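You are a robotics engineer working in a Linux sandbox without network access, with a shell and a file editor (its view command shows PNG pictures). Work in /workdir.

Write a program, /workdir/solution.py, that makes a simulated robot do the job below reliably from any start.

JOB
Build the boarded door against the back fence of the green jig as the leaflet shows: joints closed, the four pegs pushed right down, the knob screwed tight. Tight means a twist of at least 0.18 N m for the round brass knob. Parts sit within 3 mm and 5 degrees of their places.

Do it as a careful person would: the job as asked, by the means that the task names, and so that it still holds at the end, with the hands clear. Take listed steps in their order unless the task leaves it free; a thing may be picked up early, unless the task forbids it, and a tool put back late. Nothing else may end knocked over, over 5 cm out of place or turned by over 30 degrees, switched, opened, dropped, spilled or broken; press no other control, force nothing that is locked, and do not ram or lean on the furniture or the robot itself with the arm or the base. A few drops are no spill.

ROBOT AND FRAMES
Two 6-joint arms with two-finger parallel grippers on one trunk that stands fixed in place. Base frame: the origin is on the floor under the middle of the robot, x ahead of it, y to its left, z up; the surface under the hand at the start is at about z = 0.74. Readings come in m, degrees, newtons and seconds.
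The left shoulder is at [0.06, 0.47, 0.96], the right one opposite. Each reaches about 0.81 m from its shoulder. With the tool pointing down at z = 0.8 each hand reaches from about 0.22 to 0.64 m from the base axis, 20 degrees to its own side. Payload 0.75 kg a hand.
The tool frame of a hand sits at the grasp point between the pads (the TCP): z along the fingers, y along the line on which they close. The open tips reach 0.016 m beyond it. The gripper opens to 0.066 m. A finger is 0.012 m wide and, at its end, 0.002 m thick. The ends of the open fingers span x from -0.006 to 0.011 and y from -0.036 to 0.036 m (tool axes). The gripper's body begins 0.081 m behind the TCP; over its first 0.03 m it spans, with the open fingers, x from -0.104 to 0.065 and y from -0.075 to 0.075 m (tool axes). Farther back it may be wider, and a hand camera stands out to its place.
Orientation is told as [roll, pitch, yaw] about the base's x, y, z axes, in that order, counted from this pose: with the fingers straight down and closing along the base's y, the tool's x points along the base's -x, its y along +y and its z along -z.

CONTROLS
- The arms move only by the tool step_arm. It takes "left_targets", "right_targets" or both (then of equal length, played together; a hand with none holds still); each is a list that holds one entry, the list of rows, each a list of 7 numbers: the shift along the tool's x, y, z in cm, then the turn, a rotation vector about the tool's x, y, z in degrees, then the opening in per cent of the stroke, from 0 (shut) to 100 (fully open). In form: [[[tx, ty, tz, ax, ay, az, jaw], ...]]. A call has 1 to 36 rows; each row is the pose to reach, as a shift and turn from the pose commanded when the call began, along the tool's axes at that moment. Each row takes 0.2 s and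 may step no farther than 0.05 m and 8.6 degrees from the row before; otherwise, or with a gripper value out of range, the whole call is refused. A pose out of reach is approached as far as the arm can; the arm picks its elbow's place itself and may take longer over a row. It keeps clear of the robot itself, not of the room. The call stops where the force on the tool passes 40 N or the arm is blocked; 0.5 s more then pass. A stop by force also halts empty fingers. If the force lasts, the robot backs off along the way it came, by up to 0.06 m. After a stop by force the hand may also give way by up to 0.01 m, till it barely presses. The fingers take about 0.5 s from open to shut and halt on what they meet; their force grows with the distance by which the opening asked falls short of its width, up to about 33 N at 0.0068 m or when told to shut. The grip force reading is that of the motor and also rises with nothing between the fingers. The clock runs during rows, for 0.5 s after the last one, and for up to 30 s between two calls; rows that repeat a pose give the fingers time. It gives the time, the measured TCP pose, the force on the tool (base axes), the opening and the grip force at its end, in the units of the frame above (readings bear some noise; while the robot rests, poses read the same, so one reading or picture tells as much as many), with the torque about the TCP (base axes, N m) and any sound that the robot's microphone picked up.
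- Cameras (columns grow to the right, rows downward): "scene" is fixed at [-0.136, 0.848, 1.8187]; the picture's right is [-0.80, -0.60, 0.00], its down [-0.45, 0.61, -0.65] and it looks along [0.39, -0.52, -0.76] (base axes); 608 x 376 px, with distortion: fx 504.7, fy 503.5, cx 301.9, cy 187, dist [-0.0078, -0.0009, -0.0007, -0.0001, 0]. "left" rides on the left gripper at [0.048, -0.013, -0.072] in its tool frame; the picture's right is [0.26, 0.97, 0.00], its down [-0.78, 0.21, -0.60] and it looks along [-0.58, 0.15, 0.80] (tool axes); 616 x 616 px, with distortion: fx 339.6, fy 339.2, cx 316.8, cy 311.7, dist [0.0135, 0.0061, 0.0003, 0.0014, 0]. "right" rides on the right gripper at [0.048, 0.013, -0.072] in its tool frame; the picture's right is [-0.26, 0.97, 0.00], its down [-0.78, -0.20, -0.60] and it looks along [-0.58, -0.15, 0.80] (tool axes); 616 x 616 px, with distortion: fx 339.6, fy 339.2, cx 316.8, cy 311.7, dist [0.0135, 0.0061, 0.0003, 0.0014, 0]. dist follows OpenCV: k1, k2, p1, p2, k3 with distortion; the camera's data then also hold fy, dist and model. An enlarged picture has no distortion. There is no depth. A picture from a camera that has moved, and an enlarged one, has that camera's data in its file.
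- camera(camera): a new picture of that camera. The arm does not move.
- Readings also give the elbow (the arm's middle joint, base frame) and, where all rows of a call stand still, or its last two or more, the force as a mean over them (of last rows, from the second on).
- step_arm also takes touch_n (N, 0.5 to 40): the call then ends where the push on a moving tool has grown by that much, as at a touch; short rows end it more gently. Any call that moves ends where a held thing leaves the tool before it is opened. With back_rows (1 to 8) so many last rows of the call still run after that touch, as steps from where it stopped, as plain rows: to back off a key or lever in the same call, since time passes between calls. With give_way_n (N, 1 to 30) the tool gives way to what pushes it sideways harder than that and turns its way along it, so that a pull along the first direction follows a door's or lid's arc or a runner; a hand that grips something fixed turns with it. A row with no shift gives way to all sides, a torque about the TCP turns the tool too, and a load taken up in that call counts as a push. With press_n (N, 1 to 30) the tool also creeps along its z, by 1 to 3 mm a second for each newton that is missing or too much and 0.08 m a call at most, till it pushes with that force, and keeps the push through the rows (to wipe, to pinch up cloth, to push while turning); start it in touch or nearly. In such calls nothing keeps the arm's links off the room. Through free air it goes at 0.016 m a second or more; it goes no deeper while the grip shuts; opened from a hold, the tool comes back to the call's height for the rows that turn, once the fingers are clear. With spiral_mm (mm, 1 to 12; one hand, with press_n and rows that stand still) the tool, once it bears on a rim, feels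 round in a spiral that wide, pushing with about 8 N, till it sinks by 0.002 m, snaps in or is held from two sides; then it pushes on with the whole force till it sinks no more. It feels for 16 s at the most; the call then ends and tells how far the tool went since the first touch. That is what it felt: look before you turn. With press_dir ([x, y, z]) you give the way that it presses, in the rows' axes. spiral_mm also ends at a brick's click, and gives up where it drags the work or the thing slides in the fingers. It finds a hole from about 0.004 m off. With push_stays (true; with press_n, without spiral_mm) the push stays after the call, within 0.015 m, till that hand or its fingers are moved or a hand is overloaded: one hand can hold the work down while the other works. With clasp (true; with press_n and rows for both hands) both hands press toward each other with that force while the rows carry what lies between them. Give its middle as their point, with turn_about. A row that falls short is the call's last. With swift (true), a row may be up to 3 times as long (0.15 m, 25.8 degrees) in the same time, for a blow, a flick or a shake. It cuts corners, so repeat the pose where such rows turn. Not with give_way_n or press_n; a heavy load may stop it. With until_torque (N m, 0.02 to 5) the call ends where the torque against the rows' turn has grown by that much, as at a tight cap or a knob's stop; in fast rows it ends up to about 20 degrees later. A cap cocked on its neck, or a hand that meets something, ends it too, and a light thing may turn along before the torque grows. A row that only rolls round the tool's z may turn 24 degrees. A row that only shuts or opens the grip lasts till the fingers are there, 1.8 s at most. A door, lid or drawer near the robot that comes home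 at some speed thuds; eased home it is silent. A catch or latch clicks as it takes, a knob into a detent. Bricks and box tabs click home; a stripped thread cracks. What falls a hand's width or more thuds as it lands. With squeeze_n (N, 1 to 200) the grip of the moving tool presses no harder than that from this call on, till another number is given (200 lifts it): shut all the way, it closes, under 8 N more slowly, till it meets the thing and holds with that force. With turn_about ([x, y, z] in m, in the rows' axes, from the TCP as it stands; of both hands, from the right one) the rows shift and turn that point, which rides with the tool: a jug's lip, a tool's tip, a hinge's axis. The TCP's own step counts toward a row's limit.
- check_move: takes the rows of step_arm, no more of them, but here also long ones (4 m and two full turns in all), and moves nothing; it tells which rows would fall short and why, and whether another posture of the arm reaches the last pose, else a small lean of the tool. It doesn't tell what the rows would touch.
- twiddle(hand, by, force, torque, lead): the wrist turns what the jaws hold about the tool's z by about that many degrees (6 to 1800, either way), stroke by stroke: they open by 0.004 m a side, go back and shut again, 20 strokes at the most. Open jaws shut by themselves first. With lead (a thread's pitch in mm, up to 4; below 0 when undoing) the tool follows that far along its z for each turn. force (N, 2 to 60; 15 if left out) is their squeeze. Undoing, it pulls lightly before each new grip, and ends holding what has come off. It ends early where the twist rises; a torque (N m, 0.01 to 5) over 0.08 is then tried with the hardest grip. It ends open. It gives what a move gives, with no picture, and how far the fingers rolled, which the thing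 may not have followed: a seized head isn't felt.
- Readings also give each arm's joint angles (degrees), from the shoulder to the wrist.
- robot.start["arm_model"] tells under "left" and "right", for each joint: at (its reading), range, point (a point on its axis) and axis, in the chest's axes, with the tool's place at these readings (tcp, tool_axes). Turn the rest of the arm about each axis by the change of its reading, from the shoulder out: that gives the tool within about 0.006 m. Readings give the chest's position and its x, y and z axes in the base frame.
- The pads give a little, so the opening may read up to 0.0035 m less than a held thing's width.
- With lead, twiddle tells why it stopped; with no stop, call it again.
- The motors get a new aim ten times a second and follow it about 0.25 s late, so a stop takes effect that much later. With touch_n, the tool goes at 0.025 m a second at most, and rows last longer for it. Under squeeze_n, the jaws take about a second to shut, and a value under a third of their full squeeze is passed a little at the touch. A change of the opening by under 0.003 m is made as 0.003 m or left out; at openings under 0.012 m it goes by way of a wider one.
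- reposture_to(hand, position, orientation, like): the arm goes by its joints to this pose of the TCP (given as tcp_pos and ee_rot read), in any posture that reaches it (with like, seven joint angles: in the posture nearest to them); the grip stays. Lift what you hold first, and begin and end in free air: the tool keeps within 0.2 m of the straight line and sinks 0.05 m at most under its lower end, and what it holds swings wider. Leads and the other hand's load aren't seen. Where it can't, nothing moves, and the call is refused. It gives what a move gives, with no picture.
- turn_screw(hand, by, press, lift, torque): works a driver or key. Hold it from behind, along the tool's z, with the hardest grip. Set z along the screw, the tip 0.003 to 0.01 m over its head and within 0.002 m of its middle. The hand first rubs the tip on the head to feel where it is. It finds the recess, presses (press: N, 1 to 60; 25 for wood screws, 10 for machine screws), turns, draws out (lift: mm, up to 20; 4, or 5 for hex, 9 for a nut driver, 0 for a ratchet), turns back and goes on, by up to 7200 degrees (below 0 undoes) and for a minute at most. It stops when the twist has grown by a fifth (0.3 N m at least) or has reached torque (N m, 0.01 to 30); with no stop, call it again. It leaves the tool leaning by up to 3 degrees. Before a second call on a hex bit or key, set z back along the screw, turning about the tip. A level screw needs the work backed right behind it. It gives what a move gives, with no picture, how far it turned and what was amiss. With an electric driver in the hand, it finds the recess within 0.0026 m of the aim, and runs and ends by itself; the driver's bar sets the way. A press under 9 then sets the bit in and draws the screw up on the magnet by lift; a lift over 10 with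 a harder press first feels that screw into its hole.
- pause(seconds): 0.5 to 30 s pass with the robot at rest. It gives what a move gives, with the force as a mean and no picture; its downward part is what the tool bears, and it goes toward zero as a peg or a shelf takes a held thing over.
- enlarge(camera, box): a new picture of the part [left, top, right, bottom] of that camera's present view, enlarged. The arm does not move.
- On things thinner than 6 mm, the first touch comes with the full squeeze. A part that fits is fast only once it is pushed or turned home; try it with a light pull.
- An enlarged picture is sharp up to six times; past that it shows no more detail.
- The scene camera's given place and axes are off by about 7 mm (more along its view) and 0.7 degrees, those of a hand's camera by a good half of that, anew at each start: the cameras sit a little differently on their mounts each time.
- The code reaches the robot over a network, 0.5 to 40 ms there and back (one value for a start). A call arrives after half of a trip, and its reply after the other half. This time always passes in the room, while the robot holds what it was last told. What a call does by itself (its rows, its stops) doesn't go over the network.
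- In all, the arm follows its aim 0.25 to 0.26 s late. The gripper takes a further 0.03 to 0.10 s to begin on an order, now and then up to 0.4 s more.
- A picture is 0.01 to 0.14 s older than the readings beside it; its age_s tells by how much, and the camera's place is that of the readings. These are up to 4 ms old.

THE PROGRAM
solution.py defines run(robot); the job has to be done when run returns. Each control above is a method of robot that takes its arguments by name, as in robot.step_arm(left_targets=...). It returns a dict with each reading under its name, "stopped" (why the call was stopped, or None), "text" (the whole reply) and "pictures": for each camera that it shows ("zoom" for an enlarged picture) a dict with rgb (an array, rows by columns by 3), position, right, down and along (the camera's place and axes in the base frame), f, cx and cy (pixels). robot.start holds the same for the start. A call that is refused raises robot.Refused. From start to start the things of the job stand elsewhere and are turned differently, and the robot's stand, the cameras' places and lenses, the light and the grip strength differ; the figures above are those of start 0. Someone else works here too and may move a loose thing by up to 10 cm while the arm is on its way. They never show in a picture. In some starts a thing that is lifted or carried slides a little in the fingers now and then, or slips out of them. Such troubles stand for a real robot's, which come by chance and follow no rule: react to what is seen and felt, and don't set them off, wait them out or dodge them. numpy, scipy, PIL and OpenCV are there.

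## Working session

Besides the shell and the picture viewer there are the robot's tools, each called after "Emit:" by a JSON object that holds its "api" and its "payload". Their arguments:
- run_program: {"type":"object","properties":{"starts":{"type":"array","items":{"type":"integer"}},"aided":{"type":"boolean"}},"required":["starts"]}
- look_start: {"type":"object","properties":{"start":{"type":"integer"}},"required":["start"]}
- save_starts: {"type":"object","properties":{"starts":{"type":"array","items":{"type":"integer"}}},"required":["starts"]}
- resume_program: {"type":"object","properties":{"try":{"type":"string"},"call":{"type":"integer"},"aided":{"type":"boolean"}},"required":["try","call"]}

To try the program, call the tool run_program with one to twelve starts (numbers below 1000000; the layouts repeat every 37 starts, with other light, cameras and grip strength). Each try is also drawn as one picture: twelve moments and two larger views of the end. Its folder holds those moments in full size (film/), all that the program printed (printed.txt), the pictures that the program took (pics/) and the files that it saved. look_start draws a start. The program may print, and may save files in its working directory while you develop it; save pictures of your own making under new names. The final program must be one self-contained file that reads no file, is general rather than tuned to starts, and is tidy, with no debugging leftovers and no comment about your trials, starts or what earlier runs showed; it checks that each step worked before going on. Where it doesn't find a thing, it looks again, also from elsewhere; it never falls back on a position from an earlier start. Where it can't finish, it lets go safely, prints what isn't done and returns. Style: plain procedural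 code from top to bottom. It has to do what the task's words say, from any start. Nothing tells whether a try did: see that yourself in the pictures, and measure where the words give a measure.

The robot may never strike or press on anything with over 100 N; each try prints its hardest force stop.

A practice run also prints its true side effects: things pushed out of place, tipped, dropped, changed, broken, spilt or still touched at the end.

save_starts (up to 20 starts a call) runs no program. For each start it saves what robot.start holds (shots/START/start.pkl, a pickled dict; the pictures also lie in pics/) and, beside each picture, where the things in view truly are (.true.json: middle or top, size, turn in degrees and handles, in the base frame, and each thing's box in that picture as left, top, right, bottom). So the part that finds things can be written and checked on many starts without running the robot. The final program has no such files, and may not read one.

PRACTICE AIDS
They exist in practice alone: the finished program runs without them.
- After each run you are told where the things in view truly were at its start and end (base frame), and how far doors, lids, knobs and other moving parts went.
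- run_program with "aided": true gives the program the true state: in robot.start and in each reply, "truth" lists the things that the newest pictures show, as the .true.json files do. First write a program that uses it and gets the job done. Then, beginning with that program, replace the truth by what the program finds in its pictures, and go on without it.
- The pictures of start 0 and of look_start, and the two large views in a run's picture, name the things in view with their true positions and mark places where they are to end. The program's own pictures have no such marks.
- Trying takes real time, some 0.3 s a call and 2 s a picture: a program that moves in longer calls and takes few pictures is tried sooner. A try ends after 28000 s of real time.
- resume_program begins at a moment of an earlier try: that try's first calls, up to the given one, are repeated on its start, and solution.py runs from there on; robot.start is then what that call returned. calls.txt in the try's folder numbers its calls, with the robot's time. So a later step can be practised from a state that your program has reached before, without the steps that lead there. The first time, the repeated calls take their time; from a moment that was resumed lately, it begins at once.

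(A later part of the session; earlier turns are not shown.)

```bash
cd /workdir; cat src/60_search.py src/65_survey.py src/70_bars.py
```

```text
# ------------------------------------------------------------ finding things

CELL = 2 * MM
CORNER = np.array([0.14, -0.76])
CELLS = CORNER + CELL * np.dstack(np.mgrid[:360, :780])


def colour_at(views, colour, points):
    """From -1 to 1: do the views show that colour at these points?  0 if unseen."""
    total = weight = 0
    for view in views:
        seen = apply(inverse(view['camera']), points)
        pixels = project(view, seen)
        steep = (view['camera'][2, 3] - points[..., 2]) / np.linalg.norm(seen, axis=-1)
        share = lookup(view['clear'], pixels) * ramp(steep, 0.3, 0.8) * (seen[..., 2] > 0.03)
        total = total + share * (2 * lookup(view[colour], pixels) - 1)
        weight = weight + share
    return total / np.maximum(weight, 0.5)


def footprint(image, shape, pose, origin):
    """Paint a shape, as seen from above, into an image of cells."""
    for solid in shape['solids']:
        corners = (apply(pose, solid['corners'])[:, :2] - origin) / CELL
        cv2.fillConvexPoly(image, (16 * corners[:, ::-1]).round().astype(np.int32), 1, shift=4)
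    return image


def grown(image, cells):
    return cv2.dilate(image, cv2.getStructuringElement(cv2.MORPH_ELLIPSE, (2 * cells + 1,) * 2))


def chart(views, colour, height):
    """The table from above: where that colour is, apart from the known things."""
    cells = np.dstack([CELLS, np.full(CELLS.shape[:2], height)])
    known = np.zeros(CELLS.shape[:2], np.uint8)
    for name in things:
        if not things[name]['held_by']:
            solids = [solid for solid in SHAPES[name]['solids']
                      if colour == (solid['colour'] or SHAPES[name]['colour'])
                      or solid['colour'] == 'fence']
            footprint(known, dict(solids=solids), pose_of(name), CORNER)
    known = grown(known, 2)
    if 'jig' in things:
        known |= np.abs(CELLS[..., 1] - pose_of('jig')[1, 3]) > 0.62
    return np.where(known, -1, colour_at(views, colour, cells)).astype(np.float32)


def best_place(picture, shape, yaws):
    """The merit, place and yaw at which a shape's footprint fits a chart best."""
    half = int(np.linalg.norm(shape['size'][:2]) / CELL) + 8
    found = []
    for yaw in yaws:
        inside = footprint(np.zeros((2 * half + 1,) * 2, np.float32), shape,
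                           frame(axes=rz(yaw)), -half * CELL)
        rim = grown(inside, 7) - grown(inside, 2)
        merit = cv2.filter2D(picture, -1, inside / inside.sum() - 0.6 * rim / rim.sum())
        cell = np.unravel_index(merit.argmax(), merit.shape)
        found.append((merit[cell], *CELLS[cell], yaw))
    return max(found)


def ground_under(point):
    """The height of the plate or the table, whichever is under that point."""
    x, y, _ = apply(inverse(pose_of('jig')), point)
    return PLATE if -265 * MM < x < 0 and abs(y) < 151 * MM else TABLE


def spot(views, name):
    """Find a thing that lies flat somewhere in these views."""
    things.pop(name, None)
    shape = SHAPES[name]
    picture = chart(views, shape['colour'], TABLE + shape['size'][2])
    merit, x, y, yaw = best_place(picture, shape, np.arange(0, 180, 4) * DEG)
    for height in (ground_under([x, y, 0]),):
        picture = chart(views, shape['colour'], height + shape['size'][2])
        merit, x, y, yaw = best_place(picture, shape, yaw + np.arange(-4, 5) * DEG)
    if merit > 1.1:
        anchor(name, frame([x, y, height], rz(yaw)), lying(4, 2))
    return merit > 1.1


def spot_peg(views, name):
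    """Find a peg that stands, leans or lies somewhere in these views."""
    things.pop(name, None)
    dot = dict(size=np.zeros(3), solids=[prism(circle(0, 0, 2.5), 0, 1)])
    found = [(*best_place(chart(views, 'dark', TABLE + rise), dot, [0])[:3], rise)
             for rise in np.array([26, 16, 5]) * MM]
    merit, x, y, _ = max(found, key=lambda place: place[0] + 8 * place[3])
    ground = ground_under([x, y, 0])
    count = 6000
    tilt = np.where(RANDOM.random(count) < 0.2, 0, RANDOM.uniform(20, 100, count).clip(0, 90)) * DEG
    bearing = RANDOM.uniform(0, 2 * np.pi, count)
    axes = np.c_[np.sin(tilt) * np.cos(bearing), np.sin(tilt) * np.sin(bearing), np.cos(tilt)]
    feet = np.c_[[x, y] + RANDOM.normal(0, 2 * MM, (count, 2)), ground + 5 * MM * np.sin(tilt)]
    feet[:, :2] -= axes[:, :2] * RANDOM.uniform(0, 36 * MM, (count, 1))
    sunk = np.zeros(count, bool)
    if 'peg block' in things:
        within = np.abs(apply(inverse(pose_of('peg block')), feet))[:, :2]
        sunk = (within < SHAPES['peg block']['size'][:2] / 2).all(1)
    feet[sunk, 2] += 6 * MM
    marks = np.array([5, 10, 15, 20, 25, 29, 33, 44]) * MM
    dark = colour_at(views, 'dark', feet[:, None] + marks[:, None] * axes[:, None])
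    dark[sunk, :2] = np.where(tilt[sunk, None] == 0, 0.8, -1)
    merit = dark[:, :-1].mean(1) - 0.1 * dark[:, -1] + 0.15 * (tilt == 0)
    best = np.argsort(-merit)[:8]
    best = best[(tilt[best] == 0) == (tilt[best[0]] == 0)]
    if merit[best[0]] > 0.55:
        doubt = lying(2.5, 0) if tilt[best[0]] == 0 else spread(3, np.array([8, 8, 0]))
        anchor(name, frame(feet[best].mean(0), turn_between(UP, unit(axes[best].mean(0)))), doubt)
    return merit[best[0]] > 0.55


def spot_jig(view):
    things.pop('jig', None)
    plate = dict(SHAPES['jig'], solids=[prism(rect(-265, 0, -140, 140), 0, 1)])
    _, x, y, _ = best_place(chart([view], 'green', PLATE), plate, [0])
    anchor('jig', frame([x, y, PLATE]), lying(25, 2))
    return bool(track(view, ['jig'], 0.65))


def survey():
    """Find the jig, and see the table on both sides of it."""
    for hand in HANDS:
        side = SIDE[hand]
        travel(hand, frame([0.38, 0.12 * side, 1.0], rz(-15 * DEG * side) @ ry(20 * DEG) @ DOWN), 0.02)
        view = look(hand)
        if 'jig' not in things:
            spot_jig(view)
        else:
            track(view, ['jig'])
        jig = corners_of('jig')
        for steep in (55, 75):
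            track(look_at(jig, 0.3, steep * DEG, hands=[hand]), ['jig'])
        for x, y in ((-130, 230), (40, 270), (-130, 400)):
            patch = [in_jig(x + dx, side * y + dy)[:3, 3] for dx in (-130, 0, 130) for dy in (-130, 0, 130)]
            track(look_at(patch, 0.33, hands=[hand]), ['jig'])


# ----------------------------------------------------------- picking things up

def in_jig(x, y, z=0.0, yaw=0.0):
    """A pose given in millimetres and degrees in the jig's axes."""
    return pose_of('jig') @ frame(np.array([x, y, z]) * MM, rz(yaw * DEG))


def jig_place(name, point=(0, 0, 0)):
    """Where a point of a thing is, in millimetres in the jig's axes."""
    return apply(inverse(pose_of('jig')) @ pose_of(name), np.array(point) * MM) / MM


def plan_grip(name, grips, routes, hands=HANDS):
    """The hand, grip and opening that suit the thing's place and one of the routes."""
    world, pose, options = obstacles([name]), pose_of(name), []
    for hand in hands:
        for cost, grip, openings in grips:
            if strain(hand, pose @ grip) == np.inf:
                continue
            here, opening = min((trouble_at(hand, pose @ grip, opening, world) + extra, opening)
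                                for extra, opening in openings)
            there, route = min((sum(trouble_at(hand, place @ grip, openings[-1][1], world)
                                    for place in route), i) for i, route in enumerate(routes))
            options.append((cost + here + there, hand, grip, opening, route))
    return cheapest(options, 'take the ' + name)


def bar_grips(name):
    """Grips across a bar: along it, leaning along it, and either way round."""
    best = 48 * SIDE[name.split()[0]] if 'rail' in name else 0
    openings = [(0, 58 * MM), (0.2, 53 * MM), (0.6, 49 * MM), (1.2, 46 * MM)]
    return [(((along - best) / 35) ** 2 + (lean / 35) ** 2,
             tool_at(np.array([along, 0, 6.5 + abs(lean) / 20]) * MM, yaw, lean * DEG), openings)
            for along in ([best] if best else range(-45, 46, 15))
            for lean in range(-35, 36, 7) for yaw in (0, np.pi)]


def close_on(hand, name, width):
    """Shut the jaws on a thing; says whether they stopped at its width."""
    set_jaws(hand, 0)
    call('pause', seconds=0.5)
    if not -4.5 * MM < arms[hand]['opening'] - width < 2 * MM:
        return False
    pose = inverse(tool_pose(hand)) @ pose_of(name)
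    pose[1, 3] -= apply(pose, SHAPES[name]['size'][2] * 0.7 * UP)[1]
    anchor(name, tool_pose(hand) @ pose, spread(1.2, 1.5), hand)
    return True


def let_go(hand, name, opening, doubt):
    pose = pose_of(name)
    set_jaws(hand, opening)
    anchor(name, pose, doubt)


def lay_flat(name, height, doubt):
    pose = pose_of(name)
    anchor(name, frame([*pose[:2, 3], height], rz(heading(pose))), doubt)


# ------------------------------------------------------------------- the bars
# For each: its place and yaws in the jig, the x from which it comes in, the x at
# which it is set down before its joint, and how far the hand can slide it.

BARS = {
    'plain stile': dict(x=-20, y=0, yaws=[90], start=-172, down=-105, held=-37),
    'left rail': dict(x=-100, y=110, yaws=[180], start=-165, down=-135, held=-100),
    'right rail': dict(x=-100, y=-110, yaws=[0], start=-165, down=-135, held=-100),
    'first pale board': dict(x=-60, y=0, yaws=[90, -90], start=-216, down=-186, held=-77),
    'dark board': dict(x=-100, y=0, yaws=[90, -90], start=-216, down=-186, held=-117),
    'last pale board': dict(x=-140, y=0, yaws=[90, -90], start=-216, down=-186, held=-157),
    'studded stile': dict(x=-180, y=0, yaws=[-90], start=-226, down=-218, held=-196),
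}
WIGGLES = [(0, 0), (0, 0), (1.5, 0), (-1.5, 0), (0, 1.2), (0, -1.2), (3, 0), (-3, 0)]
AHEAD = np.array([1.0, 0.0, 0.0])


def built_before(name):
    return list(BARS)[:list(BARS).index(name)]


def lane(name):
    """The y in the jig at which a bar meets those that are already there."""
    if name == 'plain stile':
        return 0.0
    if 'rail' in name:
        return BARS[name]['y'] + jig_place('plain stile')[1]
    return (jig_place('left rail', (60, 0, 0))[1] + jig_place('right rail', (-60, 0, 0))[1]) / 2


def take_bar(name):
    bar = BARS[name]
    routes = [[in_jig(x, lane(name), 0, yaw) for x in (bar['start'], bar['down'] + 17)]
              for yaw in bar['yaws']]
    hand, grip, opening, route = plan_grip(name, bar_grips(name), routes)
    travel(hand, raised(pose_of(name) @ grip, 45 * MM))
    set_jaws(hand, opening)
    view = look(hand)
    loosen(name, lying(1.5, 1))
    track(view, [other for other in things if other != name])
    if not track(view, [name]):
        raise Trouble('the %s is not there' % name)
    go(hand, raised(pose_of(name) @ grip, 20 * MM), 1.2 * MM)
    go(hand, pose_of(name) @ grip, 2 * MM, 12 * MM)
    if not close_on(hand, name, 40 * MM):
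        raise Trouble('missed the ' + name)
    return hand, bar['yaws'][route]


def holding_at(hand, name, place):
    """The tool's pose that brings a held thing to that place."""
    return place @ inverse(pose_of(name)) @ tool_pose(hand)


def slide_bar(hand, name, yaw):
    """Set a held bar down before its joint, take it again lying flat, and slide it in.

    An arm gives way easily only toward the other arm, so a bar that enters between
    the rails is kept a little to the arm's own side, where a chamfer can guide it.
    """
    bar, fixed = BARS[name], ['jig'] + built_before(name)
    bias = SIDE[hand] * (1.2 if len(fixed) > 3 else 0)

    def at(x, aside=0.0, z=-1.0, skew=0.0):
        return holding_at(hand, name, in_jig(x, lane(name) + aside, z, yaw + skew))

    travel(hand, at(bar['start'], z=12), 2 * MM)
    view = look(hand)
    track(view, fixed)
    track(view, [name])
    go(hand, at(bar['start'], bias, z=4), 1.2 * MM)
    glide(hand, at(bar['down'], bias, z=3), 8 * MM)
    glide(hand, at(bar['down'], bias, z=0.5), 3 * MM)
    let_go(hand, name, 46 * MM, lying(1.5, 1))
    lay_flat(name, PLATE, lying(1.5, 1))
    track(look(hand), fixed + [name])
    if not close_on(hand, name, 40 * MM):
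        raise Trouble('missed the ' + name)
    note('down', jig_place(name) - [0, lane(name), 0])
    deepest = max([x for x in np.arange(bar['held'], bar['down'], -5) if strain(hand, at(x)) < 1.2]
                  + [bar['down'] + 17])
    stalls = 0
    while (x := jig_place(name)[0]) < deepest - 2.5 and stalls < (len(WIGGLES) if 'rail' in name else 2):
        aside, skew = WIGGLES[stalls]
        entering = x < bar['down'] + 10
        aim = min(deepest, x + (8 if stalls else 14 if entering else 32))
        glide(hand, at(aim, aside + bias * entering, skew=skew), 5 * MM, AHEAD)
        note('stroke', aim, jig_place(name) - [0, lane(name), 0], arms[hand]['force'])
        stalls = stalls + 1 if jig_place(name)[0] < x + 0.7 * (aim - x) else 0
    if 'rail' in name:
        glide(hand, at(jig_place(name)[0] + 2), 1 * MM, 10 * AHEAD)
        note('squeezed', jig_place(name) - [0, lane(name), 0], arms[hand]['force'])
    if 'rail' in name or stalls:
        glide(hand, at(jig_place(name)[0], np.sign(bar['y']) * 2), 1 * MM)
    let_go(hand, name, 47 * MM, lying(1.5, 1))
    lay_flat(name, PLATE, lying(2, 1 + stalls))
    go(hand, raised(tool_pose(hand), 35 * MM))
    return not stalls


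def push(name, start, end, top, squeeze):
    """Push a bar with shut fingertips at a point of its near face, in jig millimetres."""
    world, options = obstacles([name]), []
    points = finger_points(0, np.linspace(0, 0.8, 17))
    for hand in HANDS:
        for _ in range(300):
            axes = random_axes(42 * DEG)
            tips = points @ axes.T
            lift = 6.5 * MM - tips[:, 2].min()
            low = tips[tips[:, 2] + lift < top * MM]
            nose = low[low[:, 0] > low[:, 0].max() - MM].mean(0) * [1, 1, 0]
            poses = [frame(in_jig(x, start[1])[:3, 3] + lift * UP - nose, axes)
                     for x in (start[0] - 8, end)]
            cost = trouble_at(hand, poses[0], 0, world) + strain(hand, poses[1])
            cost += 2 * axes[0, 1] ** 2 + ((axes[0, 2] - 0.3) / 0.4) ** 2
            cost += 2 * axes[1, 2] ** 2 + 0.3 * distance_to(hand, poses[0])
            options.append((cost, hand, *poses))
    hand, behind, home = cheapest(options, 'push the ' + name)
    travel(hand, raised(behind, 25 * MM))
    set_jaws(hand, 0)
    go(hand, behind, 2 * MM, 12 * MM)
    glide(hand, shifted(home, 1.5 * MM * AHEAD), 6 * MM, AHEAD)
    short = home[0, 3] - tool_pose(hand)[0, 3]
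    note('push', hand, (tool_pose(hand)[:3, 3] - home[:3, 3]) / MM, arms[hand]['force'])
    if squeeze and short < 6 * MM:
        glide(hand, shifted(home, (3 * MM - short) * AHEAD), MM, squeeze * AHEAD)
        note('squeeze', hand, (tool_pose(hand)[:3, 3] - home[:3, 3]) / MM, arms[hand]['force'])
        short = home[0, 3] - tool_pose(hand)[0, 3]
    go(hand, shifted(tool_pose(hand), -8 * MM * AHEAD))
    go(hand, raised(tool_pose(hand), 30 * MM))
    return short / MM


def inspect(name):
    """Measure a bar that is in the jig, together with those that are there before it."""
    for other in built_before(name):
        loosen(other, lying(1, 0.5))
    for _ in range(3):
        view = look_at(corners_of(name, *built_before(name)), 0.26)
        if name in track(view, ['jig'] + built_before(name) + [name]):
            return
        loosen(name, lying(4, 3))
    raise Trouble('the %s is not where it was put' % name)


def shortfalls(name):
    """How far from home a cross bar is 70 mm to the left and to the right of its middle."""
    places = np.array([jig_place(name, (along, 0, 0)) for along in (-70, 70)])
    return BARS[name]['x'] - places[np.argsort(-places[:, 1]), 0]


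def seat_bar(name):
    """Push a cross bar home: at its middle while it is square, else at the end that lags."""
    bar, top = BARS[name], SHAPES[name]['size'][2] / MM
    for _ in range(8):
        short = shortfalls(name)
        side = np.sign(short[0] - short[1]) * (np.ptp(short) > min(3, short.min() + 1))
        behind, goal = (short.max(), max(0, short.min() - 3)) if side else (short.mean(), 0)
        left = goal + max(0, push(name, (bar['x'] - 20 - behind, lane(name) + 70 * side),
                                  bar['x'] - 20 - goal, top, 0 if goal > 2 else 12))
        short = np.array([short[0] if side < 0 else left, short[1] if side > 0 else left])
        yaw = min(bar['yaws'], key=lambda yaw: abs(wrap(heading(pose_of(name)) - yaw * DEG)))
        anchor(name, in_jig(bar['x'] - short.mean(), lane(name), 0,
                            yaw + (short[0] - short[1]) / 140 / DEG), lying(2, 1.5))
        inspect(name)
        note('seat', side, behind, goal, left, '->', shortfalls(name))
        if shortfalls(name).max() < 1.5:
            return
    raise Trouble('the %s does not go home' % name)
```

```bash
cd /workdir; cat src/80_round.py; cat dev/wrap.py dev/x2.py dev/x3.py ed.py sh.py
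```

```text
# ------------------------------------------------- the pegs, the rose, the knob
# For each kind: the height at which the pads take it, how far the tips may go
# past that point, and how wide the jaws open for it.

ROUND = {
    'peg': dict(height=28, overlaps=[4, 1], opening=26),
    'rose': dict(height=2.5, overlaps=[3], opening=50),
    'knob': dict(height=21, overlaps=[9], opening=46),
}
HOLES = [('plain stile', 110), ('plain stile', -110), ('studded stile', -110), ('studded stile', 110)]
SPINS = [frame(axes=rz(angle * DEG)) for angle in range(0, 360, 15)]


def kind_of(name):
    return ROUND[name.split()[0]]


def round_grips(name):
    """Grips on a round thing, with their costs and leans; the knob sits on the tool's axis."""
    kind, grips = kind_of(name), []
    for lean in (0, 4, *range(-50, 51, 10), -55, 55):
        for overlap in kind['overlaps']:
            axes = ry(-lean * DEG) @ DOWN
            pad = TIP * [name != 'knob' or abs(lean) > 5, 0, 1] - overlap * MM * UP
            grips.append(((lean / 27) ** 2 + 0.5 * (kind['overlaps'][0] - overlap) + (-35 < lean < -5),
                          lean, frame(kind['height'] * MM * UP - axes @ pad, axes)))
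    return grips


def best_spin(hand, name, place, grip, world):
    """The cost and the pose of the best way round to hold a round thing at a place."""
    opening = kind_of(name)['opening'] * MM
    poses = sorted((place @ spin @ grip for spin in SPINS), key=lambda pose: strain(hand, pose))
    return min(((trouble_at(hand, pose, opening, world), pose) for pose in poses[:12]),
               key=lambda option: option[0])


def plan_round(name, place, most_lean):
    """The hand and tool pose to take a thing with, and a stand if it must go by one."""
    world, pose = obstacles([name]), pose_of(name)
    choices = [(hand, *grip) for hand in HANDS for grip in round_grips(name)]
    extra = np.array([cost for _, cost, _, _ in choices])

    def costs_at(where):
        return np.array([best_spin(hand, name, where, grip, world)[0] for hand, _, _, grip in choices])

    take = costs_at(pose) + extra
    put = costs_at(place) + [0 if abs(lean) <= most_lean else np.inf for _, _, lean, _ in choices]
    options = [((take + put).min(), (take + put).argmin(), None)]
    for stand in [in_jig(-234, y) for y in (-70, 0, 70)] if options[0][0] > 3 else []:
        there = costs_at(stand)
        options.append(((take + there).min() + (there + put + extra).min() + 1,
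                        (take + there).argmin(), stand))
    note('plan', name, [(round(o[0], 1), *choices[o[1]][0:3:2]) for o in options])
    choice, stand = cheapest(options, 'move the ' + name)
    hand, _, _, grip = choices[choice]
    return hand, best_spin(hand, name, pose, grip, world)[1], stand


def take_round(hand, name, tool):
    grip = inverse(pose_of(name)) @ tool
    back = np.r_[0, 0, -1.0]

    def above(distance):
        pose = pose_of(name) @ grip
        return shifted(pose, distance * MM * unit(pose[:3, :3] @ back + UP))

    travel(hand, above(35))
    set_jaws(hand, (kind_of(name)['opening'] + 14) * MM)
    view = look(hand)
    loosen(name, lying(1.5, 0))
    track(view, [other for other in things if other != name])
    if not track(view, [name]):
        raise Trouble('the %s is not there' % name)
    set_jaws(hand, kind_of(name)['opening'] * MM)
    go(hand, above(16), 1.8 * MM)
    go(hand, above(0), 1.3 * MM, 8 * MM)
    if not close_on(hand, name, SHAPES[name]['size'][1]):
        raise Trouble('missed the ' + name)
    glide(hand, raised(tool_pose(hand), 22 * MM), 6 * MM)


def carrying(hand, name, point):
    """The tool's pose that brings a held thing upright, with its foot at that point."""
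    pose = pose_of(name)
    return holding_at(hand, name, frame(point, turn_between(pose[:3, 2], UP) @ pose[:3, :3]))


def see_in_hand(view, name):
    """Measure a held thing, allowing for its having slid in the fingers."""
    for doubt in (spread(0.2, 0.3), spread(2, 4), spread(4, 10)):
        loosen(name, doubt)
        if track(view, [name], 0.7):
            return
    raise Trouble('the %s is not seen in the hand' % name)


def bring_over(hand, name, target, below):
    """Hold a round thing just over the point that target() gives on the things below."""
    grip = inverse(pose_of(name)) @ tool_pose(hand)
    tool = best_spin(hand, name, frame(target()), grip, obstacles())[1]
    beyond = unit(-tool[:3, 0] * [1, 1, 0]) * (SHAPES[name]['size'][0] - 10 * MM)
    travel(hand, shifted(tool, beyond + 14 * MM * UP))
    for other in below:
        loosen(other, lying(1.5, 0.4))
    for height in (7, 3):
        view = look(hand)
        track(view, ['jig', *below], 0.5)
        see_in_hand(view, name)
        note('over', name, (pose_of(name)[:3, 3] - target()) / MM, np.arccos(pose_of(name)[2, 2]) / DEG)
        go(hand, carrying(hand, name, target() + height * MM * UP), 1.5 * MM, 6 * MM)


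def stand_up(hand, name, stand):
    """Stand a thing on the jig's plate, to take it afresh."""
    bring_over(hand, name, lambda: stand[:3, 3], [])
    glide(hand, carrying(hand, name, stand[:3, 3] - 0.7 * MM * UP), 1.5 * MM)
    let_go(hand, name, kind_of(name)['opening'] * MM, lying(1.5, 0))
    lay_flat(name, PLATE, lying(1.5, 0))
    go(hand, raised(tool_pose(hand), 25 * MM), pace=10 * MM)


def fetch(name, place, most_lean=60):
    """Get a round thing into a hand that can bring it to its place."""
    for _ in range(3):
        hand, tool, stand = plan_round(name, place, most_lean)
        take_round(hand, name, tool)
        if stand is None:
            return hand
        stand_up(hand, name, stand)
    raise Trouble('no good grip on the ' + name)


def lower_in(hand, name, mouth, below, enough):
    """Dip a held thing at the mouth of its seat until it goes in that many millimetres."""
    for offsets in ([0, 0, 1.2, -1.2], [0, 1.2j, -1.2j, 0], [2, -2, 2j, -2j], [0, 0, 0, 0]):
        bring_over(hand, name, mouth, below)
        for offset in offsets:
            aside = offset * np.exp(1j * heading(tool_pose(hand)))
            point = mouth() + np.array([aside.real, aside.imag, 0]) * MM
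            if offset or np.linalg.norm(pose_of(name)[:3, 3] - point - 3 * MM * UP) > MM:
                go(hand, carrying(hand, name, point + 3 * MM * UP), 0.9 * MM, 4 * MM)
            a = (pose_of(name)[:3, 3] - mouth()) / MM
            glide(hand, carrying(hand, name, point - (enough + 3) * MM * UP), 2 * MM)
            note('  dip', a, '->', (pose_of(name)[:3, 3] - mouth()) / MM, arms[hand]['force'])
            if pose_of(name)[2, 3] < mouth()[2] - enough * MM:
                return
            glide(hand, carrying(hand, name, point + 5 * MM * UP), 4 * MM)
    raise Trouble('the %s does not go in' % name)


def see_on_seat(view, name, seat, stile):
    """How many millimetres a thing that was let go stands over its seat on a stile."""
    things.pop(name)
    loosen(stile, lying(1, 0.3))
    track(view, ['jig', stile], 0.5)
    for rise, doubt in ((0, 2), (11, 4), (5, 6)):
        anchor(name, frame(seat() + rise * MM * UP), spread(np.array([0.3, 0.3, doubt]), 0.2 + rise / 8))
        if track(view, [name], 0.75):
            note('rise', name, (pose_of(name)[:3, 3] - seat()) / MM)
            return (pose_of(name)[2, 3] - seat()[2]) / MM
    raise Trouble('the %s is not in its place' % name)


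def close_joints(side):
    """Press the door toward the back fence, in line with the rail on that side."""
    push('studded stile', (min(-200, jig_place('studded stile')[0] - 20), 80 * side), -200, 20, 12)


def tap(name):
    """Push a peg down with shut fingertips; gives the hand that did it."""
    world, options = obstacles([name]), []
    for hand in HANDS:
        for lean in range(0, 51, 10):
            axes = ry(-lean * DEG) @ DOWN
            grip = frame(36 * MM * UP - axes @ (TIP + [3.5 * MM * (lean > 0), 0, 0]), axes)
            cost, pose = best_spin(hand, name, frame(pose_of(name)[:3, 3]), grip, world)
            options.append((cost + (lean / 27) ** 2, hand, pose))
    hand, pose = cheapest(options, 'push down ' + name)
    travel(hand, raised(pose, 12 * MM))
    set_jaws(hand, 0)
    go(hand, raised(pose, 4 * MM), 1.2 * MM, 4 * MM)
    glide(hand, raised(pose, PLATE - pose_of(name)[2, 3]), 2 * MM, -15 * UP)
    note('tap', (tool_pose(hand)[:3, 3] - pose[:3, 3]) / MM, arms[hand]['force'])
    go(hand, raised(pose, 12 * MM), pace=6 * MM)
    set_jaws(hand, 30 * MM)
    return hand


def fit_peg(name):
    stile, along = HOLES[PEGS.index(name)]

    def seat():
        return apply(pose_of(stile), np.array([along, 5, 0]) * MM)

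    hand = fetch(name, frame(seat()))
    lower_in(hand, name, lambda: seat() + 20 * MM * UP, [stile], 3.5)
    foot = np.r_[pose_of(name)[:2, 3], PLATE] + 0.7 * MM * AHEAD
    glide(hand, carrying(hand, name, foot), 3 * MM, 1.5 * AHEAD - UP)
    note('  down', (pose_of(name)[:3, 3] - seat()) / MM, arms[hand]['force'])
    let_go(hand, name, 30 * MM, lying(1, 0))
    go(hand, raised(tool_pose(hand), 22 * MM), pace=10 * MM)
    for attempt in range(4):
        rise = see_on_seat(look(hand), name, seat, stile)
        if rise < 0.8:
            return
        if rise > 5 or attempt:
            close_joints(np.sign(jig_place(name)[1]))
        hand = tap(name)
    raise Trouble('the %s does not go right down' % name)


def on_stud(height):
    return apply(pose_of('studded stile'), (20 + height) * MM * UP)


def fit_rose(name):
    hand = fetch(name, frame(on_stud(5)))
    lower_in(hand, name, lambda: on_stud(15), ['studded stile'], 3)
    foot = np.r_[pose_of(name)[:2, 3], on_stud(4)[2]] + 0.5 * MM * AHEAD
    glide(hand, carrying(hand, name, foot), 2 * MM)
    note('  down', (pose_of(name)[:3, 3] - on_stud(0)) / MM, arms[hand]['force'])
    let_go(hand, name, 50 * MM, lying(1, 0))
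    go(hand, raised(tool_pose(hand), 25 * MM), pace=10 * MM)
    if see_on_seat(look(hand), name, lambda: on_stud(0), 'studded stile') > 3:
        raise Trouble('the rose is not down on the stile')

# ======================= development wrapper =======================
import pickle, time, os
np.set_printoptions(precision=1, suppress=True, linewidth=200)
DEV = dict(calls=0, pics=0, t=0, truth={})
def ab(n): return ''.join(w[0] for w in n.split())
def note(*a):
    print('  ', *[('%.1f' % x if isinstance(x, float) else x) for x in a])
def trace(*a):
    with open('trace.txt', 'a') as f: print('c%d t%.0f' % (DEV['calls'], DEV['t']), *[('%.1f' % x if isinstance(x, float) else x) for x in a], file=f)
_call = call
def call(control, **k):
    r = _call(control, **k); DEV['calls'] += 1; DEV['t'] = r.get('t', DEV['t'])
    if control == 'camera':
        DEV['pic'] = r['pictures'][k['camera']]
        for t in r.get('truth') or []: DEV['truth'][len(DEV['truth'])] = t
        DEV['seen'] = r.get('truth')
    if r.get('stopped'): trace('STOP', r['stopped']); note('STOP', r['stopped'][:90])
    for l in r['text'].split('\n'):
        if 'sound' in l.lower() or 'heard' in l.lower(): trace(l)
    DEV['reply'] = r
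    return r
def snapshot():
    return dict(state=state.copy(), covariance=covariance.copy(), arms=arms, things=things, slots=slots, rnd=RANDOM.bit_generator.state, calls=DEV['calls'], memory=globals().get('memory'))
def restore(d):
    state[:] = d['state']; covariance[:] = d['covariance']; RANDOM.bit_generator.state = d['rnd']
    for a, b in ((arms, 'arms'), (things, 'things'), (slots, 'slots')): a.clear(); a.update(d[b])
    if d.get('memory') is not None: memory.clear(); memory.update(d['memory'])
    DEV['calls'] = d['calls']
def door_truth():
    T = {}
    for t in DEV.get('seen') or []:
        c = apply(inverse(pose_of('jig')), t['centre']) / MM
        if ('stile' in t['name'] or 'rail' in t['name']) and abs(c[1]) < 130: T[ab(t['name']) + '+-'[int(c[1] < -50)]] = round(c[0], 1)
    return ' '.join('%s%.0f' % i for i in T.items())
def checkpoint(tag):
    d = snapshot(); d['recent'] = [dict(camera=v['camera']) for v in recent[-3:]]
    pickle.dump(d, open('cp_%s.pkl' % tag.replace(' ', '_'), 'wb')); print('[%s c%d t%.0f] %s' % (tag, DEV['calls'], DEV['t'], door_truth()))
def overlay(view, scale=1.3):
    im = cv2.resize(view['rgb'].clip(0, 255).astype(np.uint8), None, fx=scale, fy=scale, interpolation=cv2.INTER_CUBIC)
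    sc = scene_in(view, things)
    for s, C in sc:
        for u, v in (visible_edges(view, s, C, sc)[1] + .5) * scale - .5: cv2.circle(im, (int(u * 16), int(v * 16)), 10, (255, 0, 255), -1, cv2.LINE_AA, 4)
    return np.ascontiguousarray(im[::-1, ::-1, ::-1])
_look = look
def look(hand):
    v = _look(hand); DEV['pics'] += 1; v['n'] = DEV['calls']
    d = snapshot(); d['arms'] = {h: {k: x for k, x in a.items() if k != 'window'} for h, a in arms.items()}
    d['covariance'] = d['covariance'].astype(np.float64)
    pickle.dump(dict(d, hand=hand, pic=DEV['pic'], seen=DEV['seen']), open('look%04d.pkl' % v['n'], 'wb'))
    return v
_measure = measure
def measure(view, names):
    f = _measure(view, names); trace('  v%d' % view.get('n', 0), ' '.join('%s:%.2f' % (ab(n), x) for n, x in zip(names, f['found'])), '/%.0f' % f['surprise']); return f
_track = track
def track(view, *a, **k):
    r = _track(view, *a, **k); cv2.imwrite('o%04d.jpg' % view.get('n', 0), overlay(view))
    if DEV.get('seen') and view.get('n') == DEV['calls']:
        out = []
        for n in r:
            if n == 'jig': continue
            c = apply(pose_of(n), SHAPES[n]['size'][2] / 2 * UP); t = min(DEV['seen'], key=lambda t: np.linalg.norm(c[:2] - t['centre'][:2]))
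            if np.linalg.norm(c[:2] - t['centre'][:2]) < .015: out.append('%s(%.1f,%.1f)' % (ab(n), *((c - t['centre'])[:2] / MM)))
        if out: trace('    err', *out)
    return r
_glide = glide
def glide(h, T, *a, **k):
    _glide(h, T, *a, **k)
    trace('glide', h, T[:3, 3] / MM, 'miss', (tool_pose(h)[:3, 3] - T[:3, 3]) / MM, np.linalg.norm(untwist(inverse(T) @ tool_pose(h))[3:]) / DEG, 'F', arms[h]['force'], 'o', arms[h]['opening'] / MM)
def truth_poses(truth):
    out={}; pegs=list(PEGS); jy = pose_of('jig')[1, 3]
    for t in truth:
        c=np.array(t['centre']); y=t['yaw']*DEG; n=t['name']; p=np.r_[c[:2],t['foot_top_z'][0]]
        if n=='plain stile': out[n]=frame(p,rz(y+np.pi))
        elif n=='studded stile': out[n]=frame(p,rz(y))
        elif n=='door rail': out['left rail' if c[1]>jy else 'right rail']=frame(p,rz(y-np.pi/2))
        elif n=='dark door board': out['dark board']=frame(p,rz(y))
        elif n=='pale door board': out['first pale board' if c[1]>jy else 'last pale board']=frame(p,rz(y))
        elif n in('peg block','knob block'): out[n]=frame(p,rz(y))
        elif n=='walnut peg' and t['tilt']==0: out[pegs.pop(0)]=frame(p)
        elif n=='brass knob rose' and 'rose' in SHAPES: out['rose']=frame(p)
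        elif n=='round brass knob' and 'knob' in SHAPES: out['knob']=frame(p)
    return out
def seen_truth(): return list({(t['name'], tuple(t['centre'])): t for t in DEV['truth'].values()}.values())
def report(names):
    note(' '.join('%s(%.1f,%.1f,%.1f)' % (ab(n), *jig_place(n)[:2], wrap(heading(pose_of(n)) - heading(pose_of('jig'))) / DEG) for n in names))
def resume(robot, path):
    link['robot'] = robot; d = pickle.load(open('/workdir/runs/' + path, 'rb')); restore(d); recent[:] = d['recent']
_send = send
def send(h, aims):
    try: _send(h, aims)
    finally:
        with open('sends.pkl', 'ab') as f:
            a = arms[h]; pickle.dump(dict(n=DEV['calls'], hand=h, aim=aims[-1], q=a['q'], F=a['force'], M=a['moment'], ways=a.get('ways'), learnt=a['learnt'].copy()), f)
def run(robot):
    link['robot'] = robot
    for h in HANDS: start_arm(h, robot.start)
    for h in HANDS: wake(h)
    survey()
    for n, T in truth_poses(seen_truth()).items(): anchor(n, T, lying(1.5, 1))
    for v in recent: track(v, [n for n in things if n not in PEGS and n != 'jig'])
    checkpoint('survey')
    for name in BARS:
        hand, yaw = take_bar(name)
        if not slide_bar(hand, name, yaw) or 'rail' in name: inspect(name)
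        if 'rail' not in name: seat_bar(name)
        checkpoint(name)
    report(BARS)
def run(robot):
    resume(robot, '019_start0/cp_last_pale_board.pkl')
    name = 'studded stile'
    anchor(name, frame([.412, -.11, TABLE], rz(-9 * DEG)), lying(1.5, 1))
    anchor('knob', frame([.665, -.183, .766]), lying(1.5, 0)); anchor('rose', frame([.677, -.125, .766]), lying(1.5, 0))
    hand, yaw = take_bar(name)
    if not slide_bar(hand, name, yaw): inspect(name)
    seat_bar(name); checkpoint(name)
    for name in PEGS:
        fit_peg(name); checkpoint(name)
        if name == 'peg 2': close_joints(-1); tap(name)
    fit_rose('rose'); checkpoint('rose')
    name = 'knob'
    hand = fetch(name, frame(on_stud(12)), 5); checkpoint('knob held')
    bring_over(hand, name, lambda: on_stud(15), ['studded stile', 'rose']); checkpoint('knob over')
    glide(hand, carrying(hand, name, on_stud(10)), 1.5 * MM)
    note('  dip', (pose_of(name)[:3, 3] - on_stud(15)) / MM, arms[hand]['force'])
    track(look(hand), ['studded stile'])
    for i in range(4):
        r = call('twiddle', hand=hand, by=720, force=15, torque=0.25, lead=1.0)
        print(r['text'][:900] if i == 0 else r['text'][:200], r['stopped'], (pose_of(name)[:3, 3] - on_stud(15)) / MM)
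        look(hand); print([t for t in DEV['seen'] if t['name'] == 'round brass knob'])
def sub(p,a,b):
    p='/workdir/'+p; s=open(p).read(); assert s.count(a)>=1,(p,a); open(p,'w').write(s.replace(a,b))
def between(p,a,b,new):
    p='/workdir/'+p; s=open(p).read(); i=s.index(a); j=s.index(b,i) if b else len(s); open(p,'w').write(s[:i]+new+s[j:])
import sys,cv2,numpy as np,glob
d=glob.glob('/workdir/runs/%s_*'%sys.argv[1])[0] if '_' not in sys.argv[1] else '/workdir/runs/'+sys.argv[1]
ims=[]
for a in sys.argv[2:]:
    if a[0]=='r':
        import pickle; im=pickle.load(open('%s/look%04d.pkl'%(d,int(a[1:])),'rb'))['pic']['rgb'][::-1,::-1,::-1]; im=cv2.resize(im,(801,801),interpolation=cv2.INTER_CUBIC)
    else: im=cv2.imread('%s/o%04d.jpg'%(d,int(a)))
    cv2.putText(im,a,(5,25),0,.8,(0,255,255),2); ims.append(im)
n=len(ims); cols=n if n<=3 else (2 if n==4 else 3 if n<=6 else 4); s=min(801,1600//cols)
ims=[cv2.resize(i,(s,s),interpolation=cv2.INTER_AREA) for i in ims]; ims+=[np.zeros_like(ims[0])]*(-n%cols)
cv2.imwrite('/tmp/s.png',np.vstack([np.hstack(ims[i:i+cols]) for i in range(0,len(ims),cols)]))
```

```bash
cd /workdir; tail -40 runs/022_start0/printed.txt; tail -15 runs/022_start0/calls.txt; python3 sh.py 022 r519 r521 r523 r525 r527; ls runs/022_start0 | tail -30; cat start0/pics/000_scene.true.json 2>/dev/null | head -50
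```

```text
right_contact_force: [1.0, -0.2, -0.2]
right_mean force: [0.0, 0.22, -0.16]
right_moment: [-0.01, -0.02, 0.0]
right_opening: 0.0464
right_grasp_force: 0.0
right_joint angles: [1.8, -21.2, 0.0, 123.5, 0.8, 78.2, 1.7]
right_elbow: [0.0069, -0.4718, 1.2609]
chest position: [-0.0, -0.0, 0.96]
chest axes: [[1.0, 0.0, 0.0], [0.0, 1.0, 0.0], [0.0, 0.0, 1.0]]
fingers rolled: 448.0
strokes: 5 None [  0.   -3.1 -14.9]
[{'name': 'round brass knob', 'centre': [0.415, 0.077, 0.797], 'size': [0.028, 0.028, 0.03], 'yaw': -106.0, 'tilt': 0, 'foot_top_z': [0.782, 0.812]}]
   STOP the force on the tool changed by as much as was asked; the commanded pose is now the measu
t: 1033.2
left_tcp_pos: [0.4125, 0.0693, 0.787]
left_ee_rot: [-2.1, 4.2, 154.8]
left_contact_force: [3.2, -4.1, 0.9]
left_moment: [-0.1, 0.03, 0.08]
left_opening: 0.0658
left_grasp_force: 0.0
left_joi the force on the tool changed by as much as was asked; the commanded pose is now the measured one [  1.5  -3.5 -24.3]
[{'name': 'round brass knob', 'centre': [0.414, 0.074, 0.796], 'size': [0.028, 0.028, 0.03], 'yaw': 21.0, 'tilt': 0, 'foot_top_z': [0.781, 0.811]}]
   STOP the force on the tool changed by as much as was asked; the commanded pose is now the measu
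t: 1112.5
left_tcp_pos: [0.4137, 0.0703, 0.7881]
left_ee_rot: [-3.2, 3.5, 167.5]
left_contact_force: [4.2, -3.8, 0.3]
left_moment: [-0.13, -0.03, 0.05]
left_opening: 0.0661
left_grasp_force: 0.1
left_ the force on the tool changed by as much as was asked; the commanded pose is now the measured one [  2.3  -1.2 -23.5]
[{'name': 'round brass knob', 'centre': [0.414, 0.073, 0.796], 'size': [0.028, 0.028, 0.03], 'yaw': -104.0, 'tilt': 0, 'foot_top_z': [0.781, 0.811]}]
t: 1179.6
left_tcp_pos: [0.4129, 0.0682, 0.7939]
left_ee_rot: [-4.4, 3.0, 159.3]
left_contact_force: [-0.8, -0.3, 0.1]
left_mean force: [-0.12, -0.07, 0.0]
left_moment: [-0.01, -0.05, -0.01]
left_open None [  1.5  -3.  -17.8]
[{'name': 'round brass knob', 'centre': [0.415, 0.073, 0.795], 'size': [0.028, 0.028, 0.03], 'yaw': 178.0, 'tilt': 0, 'foot_top_z': [0.78, 0.81]}]
513 897.6 s step_arm
514 897.6 s camera
515 900.2 s step_arm
516 900.2 s camera
517 901.7 s step_arm
518 903.7 s step_arm
519 903.7 s camera
520 978.8 s twiddle
521 978.9 s camera
522 1033.2 s twiddle
523 1033.3 s camera
524 1112.5 s twiddle
525 1112.6 s camera
526 1179.6 s twiddle
527 1179.6 s camera
o0341.jpg
o0343.jpg
o0352.jpg
o0363.jpg
o0365.jpg
o0373.jpg
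o0395.jpg
o0405.jpg
o0408.jpg
o0414.jpg
o0418.jpg
o0428.jpg
o0430.jpg
o0443.jpg
o0450.jpg
o0463.jpg
o0465.jpg
o0474.jpg
o0480.jpg
o0492.jpg
o0495.jpg
o0505.jpg
o0514.jpg
o0516.jpg
o0519.jpg
pics
printed.txt
sends.pkl
solution.py
trace.txt
```

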